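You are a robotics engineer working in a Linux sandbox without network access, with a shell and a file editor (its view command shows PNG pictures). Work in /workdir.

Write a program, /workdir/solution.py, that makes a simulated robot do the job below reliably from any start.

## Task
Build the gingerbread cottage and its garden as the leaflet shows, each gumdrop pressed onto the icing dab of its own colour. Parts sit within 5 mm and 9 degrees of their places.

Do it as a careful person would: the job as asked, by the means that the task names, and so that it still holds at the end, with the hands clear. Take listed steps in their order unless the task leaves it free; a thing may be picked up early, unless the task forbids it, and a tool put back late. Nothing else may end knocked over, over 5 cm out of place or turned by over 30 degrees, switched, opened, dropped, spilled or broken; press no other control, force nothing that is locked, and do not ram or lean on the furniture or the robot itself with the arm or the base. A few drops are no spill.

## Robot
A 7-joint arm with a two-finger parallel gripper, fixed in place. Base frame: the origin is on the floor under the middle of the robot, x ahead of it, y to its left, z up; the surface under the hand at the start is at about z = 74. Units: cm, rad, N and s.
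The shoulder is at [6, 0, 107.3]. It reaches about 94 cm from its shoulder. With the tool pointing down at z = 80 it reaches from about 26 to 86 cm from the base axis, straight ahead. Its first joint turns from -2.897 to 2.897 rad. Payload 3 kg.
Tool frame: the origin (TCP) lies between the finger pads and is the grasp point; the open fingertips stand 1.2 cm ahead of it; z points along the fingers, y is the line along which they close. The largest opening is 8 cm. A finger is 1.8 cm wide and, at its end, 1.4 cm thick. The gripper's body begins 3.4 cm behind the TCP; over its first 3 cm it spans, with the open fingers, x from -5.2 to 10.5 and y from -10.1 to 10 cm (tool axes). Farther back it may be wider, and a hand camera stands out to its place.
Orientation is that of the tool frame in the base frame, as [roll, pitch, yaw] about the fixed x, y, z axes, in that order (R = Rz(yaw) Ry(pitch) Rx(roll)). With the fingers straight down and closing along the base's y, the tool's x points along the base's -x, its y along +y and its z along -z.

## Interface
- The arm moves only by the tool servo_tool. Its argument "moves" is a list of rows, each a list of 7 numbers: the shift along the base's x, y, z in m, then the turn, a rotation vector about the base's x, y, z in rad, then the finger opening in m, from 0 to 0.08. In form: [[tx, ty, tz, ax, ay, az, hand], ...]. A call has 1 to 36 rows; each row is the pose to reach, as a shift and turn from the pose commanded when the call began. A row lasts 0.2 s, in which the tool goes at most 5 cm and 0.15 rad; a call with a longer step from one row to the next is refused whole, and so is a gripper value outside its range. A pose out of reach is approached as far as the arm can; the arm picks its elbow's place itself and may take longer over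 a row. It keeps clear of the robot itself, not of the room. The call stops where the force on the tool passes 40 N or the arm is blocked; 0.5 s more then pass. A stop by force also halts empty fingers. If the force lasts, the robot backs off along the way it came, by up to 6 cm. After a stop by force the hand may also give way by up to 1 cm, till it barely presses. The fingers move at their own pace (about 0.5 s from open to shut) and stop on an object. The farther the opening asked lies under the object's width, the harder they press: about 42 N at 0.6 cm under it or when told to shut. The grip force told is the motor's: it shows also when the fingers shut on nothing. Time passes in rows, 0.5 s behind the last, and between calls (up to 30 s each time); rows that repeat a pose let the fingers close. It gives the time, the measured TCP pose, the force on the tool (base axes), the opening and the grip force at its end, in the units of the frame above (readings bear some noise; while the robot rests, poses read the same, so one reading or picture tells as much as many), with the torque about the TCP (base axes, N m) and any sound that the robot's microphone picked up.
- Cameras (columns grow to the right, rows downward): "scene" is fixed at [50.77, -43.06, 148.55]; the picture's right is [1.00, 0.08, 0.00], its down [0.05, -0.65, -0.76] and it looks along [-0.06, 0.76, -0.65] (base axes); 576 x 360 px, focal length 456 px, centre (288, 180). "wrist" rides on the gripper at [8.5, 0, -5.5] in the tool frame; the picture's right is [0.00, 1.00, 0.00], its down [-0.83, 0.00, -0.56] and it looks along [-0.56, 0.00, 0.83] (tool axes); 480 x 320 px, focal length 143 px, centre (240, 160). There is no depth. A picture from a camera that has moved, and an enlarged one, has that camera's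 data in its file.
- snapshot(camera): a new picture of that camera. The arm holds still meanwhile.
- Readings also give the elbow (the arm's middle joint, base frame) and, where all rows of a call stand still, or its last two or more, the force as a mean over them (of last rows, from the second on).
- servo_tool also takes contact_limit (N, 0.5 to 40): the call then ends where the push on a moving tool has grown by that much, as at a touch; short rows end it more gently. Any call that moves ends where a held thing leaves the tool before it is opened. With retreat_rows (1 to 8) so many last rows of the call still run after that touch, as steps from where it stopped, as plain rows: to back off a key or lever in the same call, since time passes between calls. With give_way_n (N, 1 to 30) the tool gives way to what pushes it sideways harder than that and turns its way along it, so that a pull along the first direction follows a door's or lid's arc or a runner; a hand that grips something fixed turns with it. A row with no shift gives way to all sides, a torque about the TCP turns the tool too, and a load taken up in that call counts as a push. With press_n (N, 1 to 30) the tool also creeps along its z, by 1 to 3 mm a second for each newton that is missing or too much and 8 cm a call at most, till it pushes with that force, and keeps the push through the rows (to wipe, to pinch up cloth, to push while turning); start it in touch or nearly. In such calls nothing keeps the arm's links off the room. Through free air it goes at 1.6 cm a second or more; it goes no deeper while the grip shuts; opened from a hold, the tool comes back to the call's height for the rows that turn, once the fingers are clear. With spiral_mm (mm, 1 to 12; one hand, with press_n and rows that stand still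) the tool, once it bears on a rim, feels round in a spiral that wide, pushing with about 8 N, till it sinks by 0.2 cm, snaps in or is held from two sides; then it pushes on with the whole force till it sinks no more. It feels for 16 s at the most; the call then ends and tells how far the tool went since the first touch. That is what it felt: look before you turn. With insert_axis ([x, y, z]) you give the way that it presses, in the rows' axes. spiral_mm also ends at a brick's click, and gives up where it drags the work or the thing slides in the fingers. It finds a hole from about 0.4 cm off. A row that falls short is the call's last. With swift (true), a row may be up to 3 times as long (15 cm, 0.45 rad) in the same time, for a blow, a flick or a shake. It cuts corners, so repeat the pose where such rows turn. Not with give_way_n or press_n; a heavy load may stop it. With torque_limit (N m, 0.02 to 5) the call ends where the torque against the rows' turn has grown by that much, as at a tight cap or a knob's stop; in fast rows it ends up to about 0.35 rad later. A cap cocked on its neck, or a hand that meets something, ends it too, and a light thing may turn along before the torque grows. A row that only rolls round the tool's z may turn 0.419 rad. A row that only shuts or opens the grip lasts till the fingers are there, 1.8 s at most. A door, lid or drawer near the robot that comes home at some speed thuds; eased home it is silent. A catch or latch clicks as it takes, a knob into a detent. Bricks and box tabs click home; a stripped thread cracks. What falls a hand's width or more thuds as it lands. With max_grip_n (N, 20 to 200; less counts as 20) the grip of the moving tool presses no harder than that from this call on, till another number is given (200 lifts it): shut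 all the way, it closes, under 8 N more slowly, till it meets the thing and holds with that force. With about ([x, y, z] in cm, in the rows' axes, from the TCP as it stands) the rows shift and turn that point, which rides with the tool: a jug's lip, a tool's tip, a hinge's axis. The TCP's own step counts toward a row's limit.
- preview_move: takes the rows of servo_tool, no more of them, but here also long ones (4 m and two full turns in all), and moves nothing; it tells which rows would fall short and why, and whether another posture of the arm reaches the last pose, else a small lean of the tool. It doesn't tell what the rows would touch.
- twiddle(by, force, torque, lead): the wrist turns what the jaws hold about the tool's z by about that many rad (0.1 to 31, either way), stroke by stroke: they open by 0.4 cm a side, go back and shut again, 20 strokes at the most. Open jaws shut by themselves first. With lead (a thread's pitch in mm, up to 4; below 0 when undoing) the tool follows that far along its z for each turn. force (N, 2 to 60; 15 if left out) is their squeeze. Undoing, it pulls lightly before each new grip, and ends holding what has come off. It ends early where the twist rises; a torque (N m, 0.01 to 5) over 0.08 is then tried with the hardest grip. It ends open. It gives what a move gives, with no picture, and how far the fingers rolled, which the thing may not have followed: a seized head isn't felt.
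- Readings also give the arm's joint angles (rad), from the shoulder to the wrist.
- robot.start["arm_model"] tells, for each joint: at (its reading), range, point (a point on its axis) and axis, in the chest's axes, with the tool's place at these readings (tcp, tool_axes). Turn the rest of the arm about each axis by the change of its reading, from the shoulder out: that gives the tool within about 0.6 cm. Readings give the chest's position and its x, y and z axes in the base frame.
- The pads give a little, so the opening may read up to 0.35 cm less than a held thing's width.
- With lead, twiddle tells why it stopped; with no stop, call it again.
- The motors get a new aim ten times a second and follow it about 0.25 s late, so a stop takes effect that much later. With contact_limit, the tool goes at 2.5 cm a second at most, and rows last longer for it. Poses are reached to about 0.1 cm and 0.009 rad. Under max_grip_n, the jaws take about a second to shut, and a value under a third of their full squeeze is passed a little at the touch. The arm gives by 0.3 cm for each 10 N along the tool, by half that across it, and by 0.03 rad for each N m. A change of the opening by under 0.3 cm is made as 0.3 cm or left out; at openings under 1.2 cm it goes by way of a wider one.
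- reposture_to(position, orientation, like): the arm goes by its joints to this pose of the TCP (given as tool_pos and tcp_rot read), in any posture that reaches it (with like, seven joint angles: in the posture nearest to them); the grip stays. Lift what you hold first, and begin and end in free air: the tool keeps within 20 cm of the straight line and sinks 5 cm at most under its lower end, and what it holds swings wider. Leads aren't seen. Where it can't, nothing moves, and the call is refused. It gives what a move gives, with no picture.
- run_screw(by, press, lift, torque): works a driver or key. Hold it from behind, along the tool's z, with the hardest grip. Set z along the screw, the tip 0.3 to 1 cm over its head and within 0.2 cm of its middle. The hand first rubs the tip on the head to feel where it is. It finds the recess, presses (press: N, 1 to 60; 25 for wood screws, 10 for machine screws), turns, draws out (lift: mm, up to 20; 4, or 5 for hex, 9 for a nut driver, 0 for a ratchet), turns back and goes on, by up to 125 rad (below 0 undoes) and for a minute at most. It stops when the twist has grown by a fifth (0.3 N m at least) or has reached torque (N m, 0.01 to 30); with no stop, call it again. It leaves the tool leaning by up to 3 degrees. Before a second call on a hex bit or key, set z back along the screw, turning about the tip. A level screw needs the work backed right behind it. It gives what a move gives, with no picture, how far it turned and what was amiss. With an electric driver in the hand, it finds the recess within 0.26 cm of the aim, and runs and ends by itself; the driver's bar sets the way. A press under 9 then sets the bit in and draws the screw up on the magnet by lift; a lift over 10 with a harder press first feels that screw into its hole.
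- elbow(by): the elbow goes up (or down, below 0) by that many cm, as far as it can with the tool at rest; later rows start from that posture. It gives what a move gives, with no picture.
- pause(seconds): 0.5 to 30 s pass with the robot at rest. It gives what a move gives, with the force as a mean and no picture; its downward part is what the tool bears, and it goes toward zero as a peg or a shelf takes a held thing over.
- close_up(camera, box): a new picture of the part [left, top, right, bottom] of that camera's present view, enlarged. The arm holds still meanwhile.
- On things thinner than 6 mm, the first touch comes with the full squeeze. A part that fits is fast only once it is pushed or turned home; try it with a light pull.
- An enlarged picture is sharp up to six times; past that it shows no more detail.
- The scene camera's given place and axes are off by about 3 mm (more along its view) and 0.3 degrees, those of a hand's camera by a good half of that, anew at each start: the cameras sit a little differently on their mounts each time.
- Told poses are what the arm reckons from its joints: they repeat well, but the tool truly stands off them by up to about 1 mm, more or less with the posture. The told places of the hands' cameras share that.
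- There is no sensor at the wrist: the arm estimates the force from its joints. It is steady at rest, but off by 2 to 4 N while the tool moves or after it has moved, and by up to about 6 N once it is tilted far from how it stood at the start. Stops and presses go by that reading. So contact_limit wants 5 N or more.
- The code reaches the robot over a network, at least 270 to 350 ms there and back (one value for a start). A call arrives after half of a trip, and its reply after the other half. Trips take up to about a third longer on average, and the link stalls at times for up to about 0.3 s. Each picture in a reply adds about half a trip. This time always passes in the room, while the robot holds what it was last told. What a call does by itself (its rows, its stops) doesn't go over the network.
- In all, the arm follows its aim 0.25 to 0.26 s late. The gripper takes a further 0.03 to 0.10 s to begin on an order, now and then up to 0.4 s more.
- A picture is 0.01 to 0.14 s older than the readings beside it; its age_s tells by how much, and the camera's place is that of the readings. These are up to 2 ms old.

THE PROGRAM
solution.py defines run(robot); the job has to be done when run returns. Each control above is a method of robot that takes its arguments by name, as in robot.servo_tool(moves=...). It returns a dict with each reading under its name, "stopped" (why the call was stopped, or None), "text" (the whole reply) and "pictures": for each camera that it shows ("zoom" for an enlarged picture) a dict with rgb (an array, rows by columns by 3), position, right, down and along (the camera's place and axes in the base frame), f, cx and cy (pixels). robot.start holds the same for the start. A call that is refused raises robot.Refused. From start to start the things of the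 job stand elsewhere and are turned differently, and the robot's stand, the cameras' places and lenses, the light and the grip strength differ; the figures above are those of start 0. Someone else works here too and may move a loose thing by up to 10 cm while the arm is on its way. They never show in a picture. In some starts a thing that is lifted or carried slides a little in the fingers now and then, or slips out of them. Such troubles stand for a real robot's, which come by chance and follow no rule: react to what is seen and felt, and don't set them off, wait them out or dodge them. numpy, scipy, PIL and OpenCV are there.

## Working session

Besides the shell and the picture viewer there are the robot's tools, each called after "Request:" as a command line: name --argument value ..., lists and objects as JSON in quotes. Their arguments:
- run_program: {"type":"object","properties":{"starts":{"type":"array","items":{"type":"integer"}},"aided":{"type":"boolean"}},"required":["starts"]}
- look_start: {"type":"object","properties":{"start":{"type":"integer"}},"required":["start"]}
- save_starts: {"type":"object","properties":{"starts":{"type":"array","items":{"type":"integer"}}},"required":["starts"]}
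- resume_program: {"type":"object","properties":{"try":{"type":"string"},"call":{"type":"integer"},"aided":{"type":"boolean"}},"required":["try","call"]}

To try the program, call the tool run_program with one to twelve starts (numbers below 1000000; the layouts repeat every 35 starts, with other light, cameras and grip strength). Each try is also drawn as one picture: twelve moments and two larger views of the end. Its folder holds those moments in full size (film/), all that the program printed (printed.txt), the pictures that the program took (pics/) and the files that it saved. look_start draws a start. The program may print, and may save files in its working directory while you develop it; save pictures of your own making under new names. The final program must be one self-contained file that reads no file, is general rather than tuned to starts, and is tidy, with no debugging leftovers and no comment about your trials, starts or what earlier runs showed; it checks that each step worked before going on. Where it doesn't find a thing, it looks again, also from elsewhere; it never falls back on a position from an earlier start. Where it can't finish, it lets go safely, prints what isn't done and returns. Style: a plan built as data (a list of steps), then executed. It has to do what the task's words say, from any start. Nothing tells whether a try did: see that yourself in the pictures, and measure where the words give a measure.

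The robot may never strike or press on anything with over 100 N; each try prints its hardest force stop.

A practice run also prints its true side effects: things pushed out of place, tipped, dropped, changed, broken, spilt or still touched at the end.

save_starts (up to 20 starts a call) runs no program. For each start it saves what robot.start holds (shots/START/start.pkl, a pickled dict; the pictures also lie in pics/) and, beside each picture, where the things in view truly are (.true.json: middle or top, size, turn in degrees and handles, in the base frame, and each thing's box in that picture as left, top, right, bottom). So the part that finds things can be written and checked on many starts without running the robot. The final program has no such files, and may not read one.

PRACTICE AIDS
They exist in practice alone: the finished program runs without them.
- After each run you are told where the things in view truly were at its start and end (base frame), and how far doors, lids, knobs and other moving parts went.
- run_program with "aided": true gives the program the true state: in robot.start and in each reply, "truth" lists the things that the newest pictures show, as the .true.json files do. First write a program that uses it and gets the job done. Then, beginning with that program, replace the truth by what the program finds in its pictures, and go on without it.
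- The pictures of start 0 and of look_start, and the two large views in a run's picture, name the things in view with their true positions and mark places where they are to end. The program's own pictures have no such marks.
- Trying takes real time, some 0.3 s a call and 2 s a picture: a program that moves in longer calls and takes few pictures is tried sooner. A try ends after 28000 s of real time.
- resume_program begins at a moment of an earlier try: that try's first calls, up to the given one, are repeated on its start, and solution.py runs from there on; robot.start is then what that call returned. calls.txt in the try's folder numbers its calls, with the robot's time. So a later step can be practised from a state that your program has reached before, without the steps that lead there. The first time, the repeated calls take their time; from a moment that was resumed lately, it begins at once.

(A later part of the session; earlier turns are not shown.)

```bash
cd /workdir && ./mk.sh && wc -l src/* solution.py && cat mk.sh && cat src/a_core.py
```

```text
   225 src/a_core.py
   177 src/b_shapes.py
   270 src/c_view.py
   280 src/d_scene.py
   101 src/e_plan.py
   468 src/f_build.py
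  1571 solution.py
  3092 total
#!/bin/sh
cd /workdir; cat src/*.py dev/main.py $1 > solution.py; python3 -m py_compile solution.py && python3 -m pyflakes solution.py 2>/dev/null; true
import contextlib
import itertools
from collections import namedtuple

import cv2
import numpy as np
from scipy import ndimage
from scipy.spatial import cKDTree
from scipy.spatial.transform import Rotation

TABLE = 74.0
UP = np.array([0.0, 0.0, 1.0])


class Trouble(Exception):
    """Something didn't go as it should."""


# ------------------------------------------------------------------ poses (4 x 4, cm)

def pose(at=(0, 0, 0), turn=(0, 0, 0)):
    T = np.eye(4)
    T[:3, :3] = cv2.Rodrigues(np.array(turn, float))[0]
    T[:3, 3] = at
    return T


def shift(x=0.0, y=0.0, z=0.0):
    return pose((x, y, z))


def rot(x=0.0, y=0.0, z=0.0):
    return pose(turn=(x, y, z))


def inv(T):
    U = np.eye(4)
    U[:3, :3] = T[:3, :3].T
    U[:3, 3] = -T[:3, :3].T @ T[:3, 3]
    return U


def apply(T, points):
    return np.asarray(points, float) @ T[:3, :3].T + T[:3, 3]


def rotvec(T):
    return Rotation.from_matrix(T[:3, :3]).as_rotvec()


def yaw_of(T):
    return np.arctan2(T[1, 0], T[0, 0])


def wrap(angle):
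    return (angle + np.pi) % (2 * np.pi) - np.pi


def unit(v):
    return v / np.maximum(np.linalg.norm(v, axis=-1, keepdims=True), 1e-9)


def lean(tool):
    """How far the fingers point away from straight down."""
    return np.arctan2(np.hypot(*tool[:2, 2]), -tool[2, 2])


def hand_down(heading, tilt=0.0):
    """Fingers down, the camera looking along heading; tilt swings the fingers that way."""
    return rot(z=heading) @ rot(y=np.pi - tilt)


# ------------------------------------------------------------------ the arm

class Arm:
    """Kinematics and motion. Keeps the commanded pose, from which the rows count."""

    def __init__(self, robot):
        self.robot = robot
        start, model = robot.start, robot.start["arm_model"]
        chest = shift(*start["chest position"])
        chest[:3, :3] = np.array(start["chest axes"]).T
        self.points = apply(chest, model["point"])
        self.axes = unit(np.array(model["axis"]) @ chest[:3, :3].T)
        self.zero = np.array(model["at"])
        self.limits = np.array(model["range"])
        self.shoulder = self.points[0]
        self.read(start)
        self.home = self.tool.copy()
        self.aim = self.tool.copy()
        self.opening = 8.0
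        self.heard = ""
        self.trust = 0.0

    def read(self, reply):
        self.reply = reply
        self.tool = shift(*reply["tool_pos"])
        self.tool[:3, :3] = Rotation.from_euler("xyz", reply["tcp_rot"]).as_matrix()
        self.joints = np.array(reply["joint angles"])
        self.force = np.array(reply["contact_force"])
        self.gap, self.grip_force = reply["finger_gap"], reply["finger_force"]

    def rebase(self, seen):
        """Brings the commanded pose in line with the finer pose that comes with a picture."""
        position = self.trust * self.aim[:3, 3] + (1 - self.trust) * seen[:3, 3]
        self.aim = seen.copy()
        self.aim[:3, 3] = position
        self.trust = 0.4

    def azimuth(self, point):
        return np.arctan2(point[1] - self.shoulder[1], point[0] - self.shoulder[0])

    def radius(self, point):
        return np.hypot(*(point[:2] - self.shoulder[:2]))

    def polar(self, azimuth, radius, z):
        return np.array([*(self.shoulder[:2] + radius * np.array([np.cos(azimuth), np.sin(azimuth)])), z])

    def forward(self, q):
        """The tool's pose, the joints' points and their axes at the angles q."""
        T, points, axes = np.eye(4), [], []
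        for point, axis, angle in zip(self.points, self.axes, q - self.zero):
            points.append(apply(T, point))
            axes.append(T[:3, :3] @ axis)
            step = pose(turn=axis * angle)
            step[:3, 3] = point - step[:3, :3] @ point
            T = T @ step
        return T @ self.home, np.array(points), np.array(axes)

    def solve(self, T, margin=0.12):
        """Elbow-up joint angles for the pose T, or None if it needs a joint within margin of its stop or a stretched arm."""
        azimuth = self.azimuth(T[:3, 3])
        middle = self.limits[6].mean()
        roll = middle + wrap(azimuth - np.arctan2(-T[0, 1], T[1, 1]) - middle)
        q = np.array([azimuth, 0.5, 0.0, 1.6, 0.0, 1.0, roll])
        low, high = self.limits[:, 0] + margin, self.limits[:, 1] - margin
        low[3] = 0.53 + margin
        for _ in range(40):
            now, points, axes = self.forward(q)
            error = np.r_[T[:3, 3] - now[:3, 3], 30 * rotvec(T @ inv(now))]
            if np.abs(error).max() < 0.05:
                q[6] = middle + wrap(q[6] - middle)
                return q if low[6] < q[6] < high[6] else None
            J = np.c_[np.cross(axes, now[:3, 3] - points), 30 * axes].T
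            step = J.T @ np.linalg.solve(J @ J.T + 2 * np.eye(6), error)
            q += step * min(1, 0.5 / np.abs(step).max())
            q[:6] = np.clip(q[:6], low[:6], high[:6])
        return None

    def line(self, start, end, step=4.0, swing=0.13):
        """Poses along the straight way from start to end."""
        way, turn = end[:3, 3] - start[:3, 3], rotvec(end @ inv(start))
        count = int(max(1, np.ceil(np.linalg.norm(way) / step), np.ceil(np.linalg.norm(turn) / swing)))
        poses = []
        for share in np.arange(1, count + 1) / count:
            T = pose(turn=turn * share) @ start
            T[:3, 3] = start[:3, 3] + way * share
            poses.append(T)
        return poses

    def arc(self, start, end, joints, inward):
        """Poses round the shoulder from start to end, rolling the way that leads to the joint angles."""
        (a, lean_a, heading_a), (b, lean_b, heading_b) = (self.stance(T) for T in (start, end))
        b[0] = a[0] + wrap(b[0] - a[0])
        likely = b[0] - a[0] - (0 if joints is None else joints[6] - self.joints[6])
        spin = likely + wrap(heading_b - heading_a - likely)
        length = np.linalg.norm((b - a) * [max(a[1], b[1]), 1, 1]) + 3 * inward
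        turning = abs(spin) + np.linalg.norm(lean_b - lean_a) + abs(b[0] - a[0] - spin) * max(lean(start), lean(end))
        count = int(np.ceil(max(length / 3.6, turning / 0.125)))
        poses = []
        for share in [*(np.arange(count) + 0.5) / max(count, 1), 1]:
            azimuth, radius, z = a + (b - a) * share
            tip = rot(z=azimuth)[:3, :3] @ (lean_a + (lean_b - lean_a) * share)
            at = self.polar(azimuth, radius - inward * np.sin(np.pi * share), z)
            poses.append(pose(at, tip) @ hand_down(heading_a + spin * share))
        return poses

    def stance(self, T):
        """A pose as its azimuth, radius and height, the turn that tips it (in axes that turn with the azimuth), its heading."""
        tip = unit(np.cross(-UP, T[:3, 2])) * lean(T)
        azimuth = self.azimuth(T[:3, 3])
        return (np.array([azimuth, self.radius(T[:3, 3]), T[2, 3]]), rot(z=-azimuth)[:3, :3] @ tip,
                yaw_of(pose(turn=-tip) @ T) + np.pi)

    def follow(self, poses, **options):
        """Sends the poses as rows. Returns why the arm stopped, or None."""
        poses = list(poses)
        while poses:
            rows = []
            while poses and len(rows) < 36:
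                turn = rotvec(poses[0] @ inv(self.aim))
                if rows and np.linalg.norm(turn) > 2.9:
                    break
                last = poses.pop(0)
                rows.append([*(last[:3, 3] - self.aim[:3, 3]) / 100, *turn, self.opening / 100])
            self.read(self.robot.servo_tool(moves=[[float(v) for v in row] for row in rows], **options))
            self.heard += "".join(line for line in self.reply["text"].splitlines() if "heard" in line)
            astray = np.linalg.norm(self.tool[:3, 3] - last[:3, 3]) > 1.0 + 0.08 * np.linalg.norm(self.force)
            if self.reply["stopped"] or astray:
                self.aim, self.trust = self.tool.copy(), 0.0
                return self.reply["stopped"] or "fell short"
            if np.abs(last - self.aim).max() > 2:
                self.trust = 0.0
            self.aim = last
        return None

    def move(self, *ends, step=4.0, swing=0.13, **options):
        poses = [self.aim]
        for end in ends:
            poses += self.line(poses[-1], end, step, swing)
        return self.follow(poses[1:], **options)

    def twisted(self):
        """Whether the elbow has wandered off sideways or the wrist has flipped over."""
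        return abs(self.joints[2]) > 0.6 or abs(self.joints[4]) > 1.3

    def reposture(self, T, joints):
        angles = Rotation.from_matrix(T[:3, :3]).as_euler("xyz")
        self.read(self.robot.reposture_to(position=T[:3, 3].tolist(), orientation=angles.tolist(), like=joints.tolist()))
        self.aim, self.trust = self.tool.copy(), 0.0

    def jaws(self, opening):
        self.opening = opening
        self.follow([self.aim])
        return self.gap
```

```bash
cd /workdir && cat src/e_plan.py
```

```text
# ------------------------------------------------------------------ the plan

Grip = namedtuple("Grip", "holds opening squeeze width turns")
# depth: how far the part sinks in; play: how far the hand may end short; corner: the one that enters a slot first
Way = namedtuple("Way", "entry descent depth play corner press", defaults=(0.0, 0.7, None, False))
# onto: the biscuits that the part locks into, if they are still free to lean
Step = namedtuple("Step", "part goal way onto", defaults=(None,))

LEANS = np.arange(-5, 6) * 0.15


def holds(xs, zs, headings=(np.pi,), tilts=LEANS, rolls=(0,), cost=0.0, off_centre=0.015, shallow=0.3):
    """Poses of the tool in a part's axes, with the pads' middle at x, z; the first of each is the best liked."""
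    return [(cost + off_centre * x ** 2 + shallow * (z - zs[0]) + 2 * abs(roll),
             shift(x, 0, z) @ hand_down(heading, tilt) @ rot(x=roll) @ shift(z=-0.3))
            for x, z, heading, tilt, roll in itertools.product(xs, zs, headings, tilts, rolls)]


def by_faces(xs, zs, opening=1.5, ends=()):
    options = [hold for places, tilts in ((xs, LEANS), (ends, LEANS / 4))
               for hold in holds(places, zs, (np.pi, 0), tilts, off_centre=0.25, shallow=1.3)]
    return Grip(options, opening, (1.0, 0.46), 0.6, 2)


# opening and squeeze: what the jaws are asked for in turn (a short last stroke spares a biscuit);
# width: of the part between them; turns: the ways round in which it is the same
GRIPS = {
    "wall": by_faces([0], [6.35]),
    "window gable": by_faces([0], [8.7, 9.2]),
    "doorway gable": by_faces([0], [8.7, 9.2]),
    "door": by_faces([0, 0.6, -0.6], [4.7, 5.0, 5.25], 1.3),
    "forked tree": by_faces([0], [7.2, 7.6]),
    "pointed tree": by_faces([0], [8.2]),
    "fence": by_faces([0, 0.75, -0.75, 1.5, -1.5, 2.2, -2.2], [3.0, 3.3, 3.6, 3.9], ends=[2.8, -2.8]),
    "roof": Grip(holds([0], [1.85], tilts=LEANS + 0.05) + holds([0], [1.85], tilts=LEANS - 0.05)
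                 + holds([0], [2.0], (np.pi / 2,), cost=0.3), 2.5, (1.44,), 1.66, 2),
    "wafer": Grip(holds([0, 2.5, -2.5, 4.5, -4.5], [1.12, 1.35], rolls=(0, 0.13, -0.13, 0.24, -0.24)), 2.4, (1.2,), 1.4, 2),
    **{colour + " gumdrop": Grip(holds([0], [1.42, 1.65]), 3.2, (1.75,), 2.0, 24) for colour in DABS},
}


def into_slot(shape, goal):
    """One corner of the foot enters first and is pushed against the slot's end, which guides the other corner in.

    The part drops the last bit, as bending snaps it.
    """
    reach = np.abs(shape.cloud[shape.cloud[:, 2] < 0.1, 0]).max()
    slant = np.clip(0.3 / reach, 0.08, 0.22)

    def corner(inward, height, tilt):
        return goal @ shift(reach - inward, 0, height) @ rot(y=tilt) @ shift(-reach)

    descent = [corner(0.3, 0.6, slant), corner(-0.2, 0.6, slant), corner(-0.25, 0.55, 0.65 * slant),
               corner(-0.3, 0.45, 0.3 * slant), goal @ shift(0.3, 0, 0.33) @ rot(y=-0.12 / shape.high[2])]
    return Way(corner(0.3, 1.35, slant), descent, 1.0, 0.125, np.array([reach, 0, 0]))


def over_notches(top, depth):
    """Down from above the other biscuits' top; at depth the notches begin to close round the biscuits."""
    def way(_, goal):
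        return Way(shift(z=top + 0.8) @ goal, [shift(z=depth + 0.3) @ goal, shift(z=0.2) @ goal], depth, 1.0)

    return way


def onto_rests(_, goal):
    return Way(shift(z=1.7) @ goal, [shift(z=0.22) @ goal])


def onto_icing(_, goal):
    return Way(shift(z=1.2) @ goal, [shift(z=0.05) @ goal], press=True)


def slot(index):
    x, y, half_x, half_y = SLOTS[index]
    return shift(x, y, -1.0) @ rot(z=np.pi / 2 * (half_y > half_x))


def roof(side):
    """A panel on the gables' slopes, against the stops at the eaves."""
    return HOUSE @ rot(z=side) @ shift(6.56, 0, 4.48) @ rot(y=np.radians(40)) @ shift(-4.15)


HOUSE = shift(-4.5, 3.5)
PLAN = [
    Step("wall", slot(0), into_slot),
    Step("wall", slot(1), into_slot),
    Step("window gable", HOUSE @ shift(y=4.8), over_notches(5.9, 2.9), "wall"),
    Step("doorway gable", HOUSE @ shift(y=-4.8), over_notches(5.9, 2.9)),
    Step("door", slot(2), into_slot),
    Step("roof", roof(0), onto_rests),
    Step("roof", roof(np.pi), onto_rests),
    Step("wafer", HOUSE @ shift(z=9.9) @ rot(z=np.pi / 2), onto_rests),
    Step("forked tree", slot(3), into_slot),
    Step("pointed tree", slot(3) @ shift(z=1.0) @ rot(z=np.pi / 2), over_notches(7.0, 3.4), "forked tree"),
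    Step("fence", slot(4), into_slot),
    Step("fence", slot(5), into_slot),
    *(Step(colour + " gumdrop", shift(*DABS[colour], 0.3), onto_icing) for colour in ("red", "yellow", "green", "purple")),
]
```

```bash
cd /workdir && cat src/f_build.py
```

```text
# ------------------------------------------------------------------ building

NUDGES = (0, 0, 0.05, -0.05, 0.1, -0.1)
GIVE = 0.03  # cm for each N on the tool


def distance(shape, A, B):
    """How far the shape's farthest-moved point lies apart between two poses."""
    return np.linalg.norm(apply(A, shape.cloud) - apply(B, shape.cloud), axis=1).max()


def stance(thing):
    """The thing's pose once the fingers have closed on it, which stands a leaning biscuit up."""
    T = thing.T
    return T @ rot(x=-np.arctan2(T[2, 1], T[2, 2])) if thing.on_edge else T


def ways_round(thing):
    turns = GRIPS[thing.name].turns
    return [rot(z=2 * np.pi * k / turns) for k in range(turns)]


def awkwardness(tools, boxes, cloud):
    """What speaks against coming down to these poses of the hand: its lean and all that is near it."""
    tools = [shift(z=7) @ tools[0], shift(z=3) @ tools[0], *tools]
    room = np.min([clearance(T, boxes, cloud) for T in tools], 0)
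    fingers, body = room[:8].min(), room[8:].min()
    return lean(tools[-1]) ** 2 + 3 * max(0, 0.5 - fingers) ** 2 + 2 * max(0, 1 - body) ** 2 + 3 * (body < 0.22) + 20 * (body < 0.1)


class Builder(Scene):
    """Carries out the steps of the plan."""

    def __init__(self, robot):
        super().__init__(robot)
        self.dragged = np.eye(4)
        self.gripped = None
        self.misses = 0

    def note(self, *a):
        pass

    def around(self, thing, T):
        """The points of all other things near the pose T."""
        cloud = self.obstacles(thing)
        return cloud[np.linalg.norm((cloud - T[:3, 3])[:, :2], axis=1) < 24]

    def strain(self, *tools):
        """Nothing if the arm reaches these poses, and some way above them, with ease; infinite if it doesn't at all."""
        for cost, margin, rise in ((0, 0.12, 9), (2, 0.04, 3)):
            if all(self.arm.solve(T, margin) is not None for tool in tools for T in (tool, shift(z=rise) @ tool)):
                return cost
        return np.inf

    def choose(self, thing, step, failed):
        """The hold, and the ways round of the part and of its place, that suit both taking and placing it best, if any do."""
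        grip = GRIPS[thing.name]
        boxes, body = hand_boxes(grip.opening), np.c_[thing.shape.low, thing.shape.high].reshape(1, 6)
        starts = [stance(thing) @ turn for turn in ways_round(thing)]
        goals = [self.board.T @ step.goal @ turn for turn in ways_round(thing)]
        ways = [step.way(thing.shape, goal) for goal in goals]
        at_start, at_goal = self.around(thing, starts[0]), self.around(thing, goals[0])
        built = [other for other in self.others(thing) if other.carrier is self.board]
        crowding = [20 * max(0, 0.4 - min([clearance(way.entry, body, other.cloud)[0] for other in built], default=1))
                    for way in ways]
        prisms = [prism for other in built for prism in other.shape.placed(other.T)]

        def taking(k, G):
            tool = starts[k] @ G
            return awkwardness([tool], boxes, at_start) + sum(abs(tool[:3, 1] @ T[:3, 1]) > 0.9 for T in failed), [tool]

        def placing(k, G):
            entry, corner = ways[k].entry, ways[k].corner
            tools = [T @ G for T in (entry, *ways[k].descent[:2], ways[k].descent[-1])]
            cost = awkwardness(tools, boxes, at_goal) + crowding[k]
            if corner is not None:
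                eye, corner = (entry @ G @ MOUNT)[:3, 3], apply(entry, [corner * 1.05])
                cost += 0.6 * any(prism.hides(eye, corner)[0] for prism in prisms + thing.shape.placed(entry))
                cost += 0.3 * (1 - unit(eye - corner[0])[2])
            return cost, tools

        def cheapest(rate, G, limit):
            found = (np.inf, 0)
            for (cost, tools), k in sorted(((rate(k, G), k) for k in range(grip.turns)), key=lambda option: option[0][0]):
                if cost < min(limit, found[0]):
                    found = min(found, (cost + self.strain(*tools), k))
            return found

        best = (12.0, None, 0, 0)
        for cost, G in sorted(grip.holds, key=lambda hold: hold[0] + lean(hold[1]) ** 2):
            if cost + lean(G) ** 2 < best[0]:
                take, start = cheapest(taking, G, best[0] - cost)
                place, goal = cheapest(placing, G, best[0] - cost - take) if take < np.inf else (np.inf, 0)
                if cost + take + place < best[0]:
                    best = (cost + take + place, G, start, goal)
        cost, G, start, goal = best
        if G is None:
            return None
        self.note("choose", thing.name, cost, G[:3, 3], G[2, 0], G[0, 0])
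        return G, ways_round(thing)[start], step.goal @ ways_round(thing)[goal]

    def better_places(self, rack):
        """Free places close to the rack's own, those first where its biscuits are easiest to get at."""
        arm, parts = self.arm, [thing for thing in self.others() if thing.carrier is rack]
        view, rest = self.camera.shoot(box_round(rack.T[:3, 3], 17)), self.obstacles(rack, *parts)
        tall, low = cKDTree(rest[rest[:, 2] > TABLE + 6, :2]), cKDTree(rest[rest[:, 2] < TABLE + 3, :2])
        ground = rack.T[:3, 3] + np.mgrid[-19:19:0.5, -19:19:0.5, 0:1].reshape(3, -1).T
        ground = ground[view.shows(ground, self.blockers(rack) + rack.shape.placed(rack.T))]
        ground = ground[likeness(view.sample(view.project(ground)[None])[0], "table") < 0.1]

        def covered(T):
            return (np.abs(apply(inv(T), ground)[:, :2]) < rack.shape.high[:2] + 0.5).all(1)

        def free(T):
            return (covered(T) & ~covered(rack.T)).sum() < 6 and low.query(apply(T, rack.shape.cloud)[:, :2])[0].min() > 0.9

        def bother(T):
            places = apply(T, [part.local[:3, 3] for part in parts])
            return sum(max(0, arm.radius(place) - 76) ** 2 + max(0, 13 - tall.query(place[:2])[0]) ** 2 for place in places)

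        places = [shift(far * np.cos(way), far * np.sin(way)) @ rack.T @ inv(self.dragged) @ rot(z=turn)
                  for far in (2.5, 4.2) for way in np.arange(16) * np.pi / 8 for turn in (0, 0.2, -0.2, 0.4, -0.4)]
        return sorted((T for T in places if all(map(free, arm.line(rack.T, T, 2.0, 0.3)))), key=bother)

    def within_reach(self, thing, step, T):
        """Whether the part could be taken and placed if its rack stood at T."""
        rack, now = thing.carrier, thing.carrier.T
        rack.T = T
        choice = self.choose(thing, step, [])
        rack.T = now
        return choice is not None

    def make_room(self, thing, step):
        """Drags the part's rack by one of its ends, never far from where it first stood, till the hand gets at the part."""
        arm, rack = self.arm, thing.carrier
        boxes, cloud = hand_boxes(8.0), self.obstacles(rack)
        rest = self.obstacles(rack, *(other for other in self.things if other.carrier is rack))
        grips = [shift(0, y, 2.2) @ hand_down(heading, tilt)
                 for y in (7.2, 4.5, -4.5, -7.2) for heading in (np.pi / 2, -np.pi / 2) for tilt in LEANS]
        grips = sorted(((awkwardness([rack.T @ G], boxes, cloud), G) for G in grips), key=lambda grip: grip[0])
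        for T in self.better_places(rack)[:30]:
            G = next((G for cost, G in grips
                      if cost + awkwardness([T @ G], boxes, rest) < 3 and not self.strain(rack.T @ G, T @ G)), None)
            if G is not None and self.within_reach(thing, step, T):
                arm.jaws(8.0)
                self.travel(shift(z=4) @ rack.T @ G)
                self.refit(rack, [self.camera.shoot(rack.cloud)], 0.5)
                self.note("drag", (inv(rack.T) @ T)[:3, 3], rotvec(inv(rack.T) @ T), G[:3, 3], lean(G))
                if not arm.move(shift(z=2) @ rack.T @ G, rack.T @ G, step=0.6, contact_limit=8):
                    arm.jaws(7.2)
                    arm.move(T @ G, step=0.4, contact_limit=12)
                    self.dragged = self.dragged @ inv(rack.T) @ arm.aim @ inv(G)
                    rack.T = arm.aim @ inv(G)
                    arm.jaws(8.0)
                arm.move(shift(z=4) @ arm.aim, step=1.2)
                return

    def size_up(self, thing, G, overview=None):
        """Brings the open fingers above the part and measures it from there."""
        if thing.on_edge:
            self.arm.jaws(0.0)
        self.arm.jaws(GRIPS[thing.name].opening)
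        self.travel(shift(z=3.5) @ stance(thing) @ G)
        view = self.camera.shoot(thing.cloud)
        if not (self.refit(thing, [view], 0.7, IN_RACK, 0.6) if thing.on_edge
                else self.refit(thing, [view], 0.6) and self.refit(thing, [overview, view], 0.4)):
            raise Trouble(f"the {thing.name} has been moved")

    def close_on(self, thing, G):
        """Lowers the fingers round the part and grips it."""
        arm, grip, tool = self.arm, GRIPS[thing.name], stance(thing) @ G
        mouth = shift(*(thing.T @ G - tool)[:3, 3]) @ tool
        arm.move(shift(z=3) @ mouth, shift(z=2) @ mouth, step=1.5)
        if arm.move(mouth, tool, step=0.6, contact_limit=8):
            raise Trouble(f"the fingers met something beside the {thing.name}")
        self.held, self.hold, self.gripped = thing, inv(G), inv(G)
        for opening in grip.squeeze:
            arm.jaws(opening)
        self.note("gripped", arm.gap, arm.reply["finger_force"])
        if not self.has_hold() or abs(arm.gap - grip.width) > 0.05 + 0.05 * grip.width:
            self.let_go()
            raise Trouble(f"the fingers missed the {thing.name}")
        if thing.on_edge:
            off = inv(stance(thing)) @ self.camera.shoot(thing.cloud).tool @ inv(G)
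            self.note("off", off[:3, 3], rotvec(off))
            self.hold = self.gripped = inv(pose(off[:3, 3] * [1, 0, 1], rotvec(off) * [0, 1, 0]) @ G)

    def take(self, thing, step, failed):
        """Finds the part, grips and lifts it. Returns its place on the board, the way round that suits the grip."""
        overview = self.locate(thing.carrier or thing)
        if thing.carrier and failed:
            overview = self.examine(thing)
        choice = self.choose(thing, step, failed)
        if choice is None:
            if thing.carrier and thing.carrier.name == "small rack":
                self.make_room(thing, step)
            raise Trouble(f"the {thing.name} can't be reached")
        G, turn, goal = choice
        thing.T = thing.T @ turn
        self.size_up(thing, G, overview)
        failed.append(stance(thing) @ G)
        self.close_on(thing, G)
        self.arm.move(shift(z=0.5) @ self.arm.aim, shift(z=3.5) @ self.arm.aim, step=1.0)
        self.check_grip()
        return goal

    def straighten(self, thing):
        """Grips and frees a biscuit on the board if a miss has left it leaning."""
        place, choice = thing.local, self.choose(thing, thing.step, [])
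        if choice is not None:
            G, turn, _ = choice
            thing.local = place @ turn
            try:
                self.size_up(thing, G)
                self.note("straighten", thing.T[2, 1])
                if abs(thing.T[2, 1]) > 0.025:
                    thing.local = place @ turn @ rot(x=thing.T[2, 1])
                    self.close_on(thing, G)
                    self.let_go()
            finally:
                thing.local = place

    def has_hold(self):
        return self.arm.grip_force > 0.6

    def check_grip(self):
        if not self.has_hold():
            raise Trouble(f"the {self.held.name} has slipped out of the fingers")

    def let_go(self):
        self.arm.jaws(GRIPS[self.held.name].opening)
        self.held = None
        self.arm.move(shift(z=0.6) @ self.arm.aim, shift(z=4) @ self.arm.aim, step=1.2)

    def sites(self, goal, way):
        """The edges that the held biscuit has to meet: those of its slot, or of each biscuit that it locks into."""
        place, built = cKDTree(apply(goal, self.held.shape.cloud)), [other for other in self.others() if other.carrier is self.board]
        for thing in built if way.corner is None else [self.board]:
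            T, colours = inv(self.board.T) @ thing.T, thing.shape.colours
            rows = thing.shape.marks @ T[:3, :3].T
            rows[:, 0] += T[:3, 3]
            near = (place.query(rows[:, 0])[0] < 1.9) & (colours != "foil")
            if near.any():
                yield Shape(self.board.shape.prisms[:1], [(colour, rows[near & (colours == colour)]) for colour in set(colours[near])])

    def sight(self, goal, way, afresh=False):
        """Measures the board and the part in the fingers together. Returns whether the board is where it was thought to be.

        A biscuit has to meet narrow openings, so for it the edges round those have the last word.
        """
        self.check_grip()
        thing, board, seen = self.held, self.board, True
        cloud, centre = apply(self.arm.aim @ self.hold, thing.shape.cloud), (board.T @ goal)[:3, 3]
        views = [self.camera.shoot(np.r_[cloud, box_round(centre, 9 if afresh or not thing.on_edge else 3)])]
        if way.corner is not None and not afresh:
            views.append(self.camera.shoot(box_round(apply(board.T @ goal, way.corner + UP), 2)))
        if afresh or not thing.on_edge:
            seen = self.refit(board, views, 0.7 if afresh else 0.25, [0.3, 0.3, 0.03, 0.001, 0.001, 0.008])
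        if seen and thing.on_edge:
            at = shift(*goal[:3, 3])
            fits = [adjust(views, site, lambda x, _: board.T @ at @ pose(x[:3], x[3] * UP) @ inv(at),
                           [0.1, 0.1, 0.02, 0.002], 0.35, self.blockers(board), blur=0.1) for site in self.sites(goal, way)]
            self.note("site", *(value for pair in fits for value in pair))
            numbers = np.mean([numbers for numbers, share in fits if share > 0.5] or np.zeros((1, 4)), 0)
            board.T = board.T @ at @ pose(numbers[:3], numbers[3] * UP) @ inv(at)
        blockers, slid = self.blockers(thing), 0.0
        if way.corner is None:
            slid = slide(views[0], thing.shape, self.gripped, blockers)
            slack = [0.08, 0.02, 0.08, 0.004, 0.006 if thing.on_edge else 0.03, 0.004, 0.01]
        else:
            slack = [0.02, 0.02, 0.02, 0.004, 0.006, 0.004, 0.05 + 0.3 * np.sin(lean(self.arm.aim))]

        def hold(x):
            return pose(x[:3], x[3:6]) @ shift(z=slid) @ self.gripped @ shift(x[6])

        numbers, share = adjust(views, thing.shape, lambda x, view: view.tool @ hold(x), slack, 0.35, blockers)
        self.hold = hold(numbers)
        self.note("slid" if slid else "sight", seen, slid, share, numbers[:3], numbers[3:])
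        return seen

    def reach_for(self, T):
        """The tool's pose that brings the held part to the pose T on the board."""
        return self.board.T @ T @ inv(self.hold)

    def hover(self, goal, way):
        """Carries the part to above its place, higher than all that is built, and makes sure of the board."""
        tallest = max(other.cloud[:, 2].max() for other in self.others() if self.board in (other, other.carrier))
        rise = max(3, tallest + 1.5 - apply(self.board.T @ way.entry, self.held.shape.cloud)[:, 2].min())
        for _ in range(2):
            self.travel(self.reach_for(shift(z=rise) @ way.entry))
            if self.sight(goal, way, afresh=True):
                return
            self.locate(self.board)

    def peek(self, goal, way):
        """If the cottage hides the slot from the camera, draws the hand back for a look at it."""
        middle, entry = apply(self.board.T @ goal, [1.1 * UP]), self.reach_for(shift(z=way.depth + 0.5) @ goal)
        away = unit((entry - entry @ MOUNT)[:3, 3] * (1 - UP))
        prisms = [prism for other in self.others() if other.carrier is self.board for prism in other.shape.placed(other.T)]
        for back in (0, 7, 9):
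            tool = shift(*back * away + 1.5 * UP) @ entry
            if not any(prism.hides((tool @ MOUNT)[:3, 3], middle)[0] for prism in prisms):
                if back and not self.strain(tool):
                    self.travel(tool)
                    self.sight(goal, way)
                return

    def line_up(self, goal, way):
        """Brings the held part to the start of its way in."""
        for _ in range(3):
            tool = self.reach_for(way.entry)
            self.arm.move(shift(z=0.6) @ tool, step=1.5)
            self.arm.move(tool, step=0.3)
            self.sight(goal, way)
            T = inv(self.board.T) @ self.arm.aim @ self.hold
            self.note("entry", (inv(way.entry) @ T)[:3, 3], distance(self.held.shape, T, way.entry))
            if distance(self.held.shape, T, way.entry) < 0.2:
                return

    def sink(self, depth):
        """Takes note that the part hangs lower in the fingers by depth."""
        tool = self.arm.aim
        self.hold = self.gripped = inv(tool) @ shift(z=-depth) @ tool @ self.gripped

    def gauge(self, goal, way):
        """Stands the held biscuit on the icing beside its slot, which either shows or undoes a slide in the fingers."""
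        arm, cloud = self.arm, self.around(self.held, self.board.T @ goal)
        self.hold = self.gripped
        tool = max((self.reach_for(goal @ shift(0, side, way.depth)) for side in (1.1, -1.1)),
                   key=lambda T: clearance(T, hand_boxes(arm.gap), cloud).min())
        arm.move(shift(z=2.2) @ tool, step=1.5)
        arm.move(shift(z=1.1) @ tool, step=0.4)
        stop = arm.move(tool, tool, step=0.2, contact_limit=8)
        self.note("gauge", stop and "STOP", arm.tool[2, 3] - tool[2, 3], arm.force)
        self.sink(max(0, arm.tool[2, 3] - tool[2, 3] - 0.04))
        arm.move(shift(z=0.5) @ arm.aim, step=0.25)
        self.sight(goal, way)

    def seat(self, goal, way):
        """Lowers the held part into its place; a hand that ends too high has met something on the way."""
        arm = self.arm
        free, start, tools = arm.force[2], arm.aim, [self.reach_for(T) for T in (way.entry, *way.descent) for _ in range(2)]
        pace = dict(step=0.4) if way.corner is None else dict(step=0.14, swing=0.02)
        for poses in (tools, tools[-2:]):
            stop = arm.move(*poses, contact_limit=9, **pace)
            self.check_grip()
            short = arm.tool[2, 3] - tools[-1][2, 3] + GIVE * max(0, arm.force[2] - free)
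            self.note("stage", stop and "STOP", short, arm.force[2] - free, (inv(tools[-1]) @ arm.tool)[:3, 3])
            if not (stop and way.play < short < 0.35):
                break
        if short > way.play:
            self.misses += 1
            self.sink(min(0, arm.tool[2, 3] - self.reach_for(shift(z=way.depth) @ goal)[2, 3]))
            arm.move(shift(z=max(0, start[2, 3] - arm.aim[2, 3])) @ arm.aim, step=0.6)
            raise Trouble(f"the {self.held.name} doesn't go into its place")

    def inspect(self, thing, goal):
        """Makes sure that the part that has been let go sits in its place."""
        thing.carrier, thing.local = self.board, goal
        self.examine(thing)
        error = inv(goal) @ thing.local
        off, turned = np.linalg.norm(apply(error, thing.shape.middle) - thing.shape.middle), np.linalg.norm(rotvec(error))
        self.note("inspect", off, turned)
        if off > 0.38 or turned > 0.12:
            raise Trouble(f"the {thing.name} doesn't sit in its place")

    def press(self, thing):
        """Pushes on the gumdrop's top with the shut fingers, a little harder each time, until it snaps fast."""
        arm, top = self.arm, shift(*apply(thing.T, thing.shape.high[2] * UP))
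        boxes, cloud, heading = hand_boxes(0.0), self.around(thing, top), arm.stance(arm.aim)[2]
        options = [(0.02 * abs(turn), top @ hand_down(heading + turn, tilt) @ shift(-0.58 * np.sign(tilt), 0, -1.2))
                   for turn in np.arange(-12, 12) * np.pi / 12 for tilt in LEANS]
        options.sort(key=lambda option: option[0] + awkwardness([shift(z=-0.2) @ option[1]], boxes, cloud))
        tool = next((T for _, T in options if not self.strain(T)), None)
        if tool is None:
            raise Trouble(f"the {thing.name} can't be reached")
        arm.jaws(0.0)
        self.travel(shift(z=1.5) @ tool)
        arm.move(shift(z=0.3) @ tool, step=0.6)
        for depth in np.arange(0.3, 2.0, 0.15):
            stop = arm.move(shift(z=-depth) @ tool, shift(z=-depth) @ tool, step=0.15)
            self.note("press", lean(tool), depth, arm.force, arm.tool[2, 3] - tool[2, 3])
            if stop or "snap" in arm.heard or arm.force[2] > 28 or arm.tool[2, 3] < tool[2, 3] - 0.7:
                break
        arm.move(shift(z=0.5) @ tool, shift(z=4) @ tool, step=1.2)
        if "snap" not in arm.heard:
            raise Trouble(f"the {thing.name} doesn't snap on")

    def put_back(self):
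        """Brings the held part down to where it came from; its rack may have been moved meanwhile."""
        arm, thing = self.arm, self.held
        if thing.carrier:
            self.locate(thing.carrier)
        self.travel(shift(z=3) @ stance(thing) @ inv(self.hold))
        view = self.camera.shoot(thing.carrier.cloud if thing.carrier else thing.cloud)
        if thing.carrier:
            self.refit(thing.carrier, [view], 0.4, [0.1, 0.1, 0.02, 0.001, 0.001, 0.003])
        tool = stance(thing) @ inv(self.hold)
        arm.move(shift(z=1.6) @ tool, step=0.5)
        arm.move(shift(z=0.15) @ tool, step=0.3, contact_limit=8)

    def recover(self):
        """Frees the hand after trouble."""
        arm, thing = self.arm, self.held
        arm.move(shift(z=2) @ arm.aim, step=1.0)
        if thing and self.has_hold():
            self.put_back()
        if thing:
            if not thing.carrier:
                thing.T = shift(*(arm.aim[:3, 3] - thing.T[:3, 3])[:2]) @ thing.T
            self.let_go()

    def withdraw(self):
        """Lifts the hand well clear of everything."""
        arm = self.arm
        try:
            if self.held:
                self.recover()
            self.travel(shift(*arm.polar(arm.azimuth(arm.aim[:3, 3]), 50, TABLE + 34)) @ hand_down(arm.stance(arm.aim)[2]))
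        except (Trouble, arm.robot.Refused) as trouble:
            print(f"The hand couldn't withdraw: {trouble}.")

    def do(self, step):
        """Carries out one step, starting it afresh after trouble."""
        thing = next(thing for thing in self.things if thing.name == step.part and thing.step is None)
        failed, self.misses, self.arm.heard = [], 0, ""
        for attempts_left in range(5, -1, -1):
            try:
                for other in self.things:
                    if self.misses and other.name == step.onto:
                        self.straighten(other)
                goal = self.take(thing, step, failed)
                way = step.way(thing.shape, goal @ shift(y=NUDGES[self.misses]))
                self.hover(goal, way)
                if way.corner is not None:
                    self.peek(goal, way)
                    self.gauge(goal, way)
                self.line_up(goal, way)
                self.seat(goal, way)
                self.let_go()
                self.inspect(thing, goal)
                if way.press and "snap" not in self.arm.heard:
                    self.press(thing)
                if "crash" in self.arm.heard:
                    raise Trouble("something broke")
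                thing.step, thing.local = step, goal
                return
            except Trouble as trouble:
                self.note("trouble", trouble)
                self.recover()
                if "crash" in self.arm.heard:
                    raise Trouble("something broke") from trouble
                if not attempts_left:
                    raise


def run(robot):
    builder, to_do = Builder(robot), list(PLAN)
    try:
        builder.survey()
        while to_do:
            builder.do(to_do[0])
            to_do.pop(0)
    except (Trouble, robot.Refused) as trouble:
        print(f"Stopped because {trouble}. Not done: {', '.join(step.part for step in to_do)}.")
    builder.withdraw()
```

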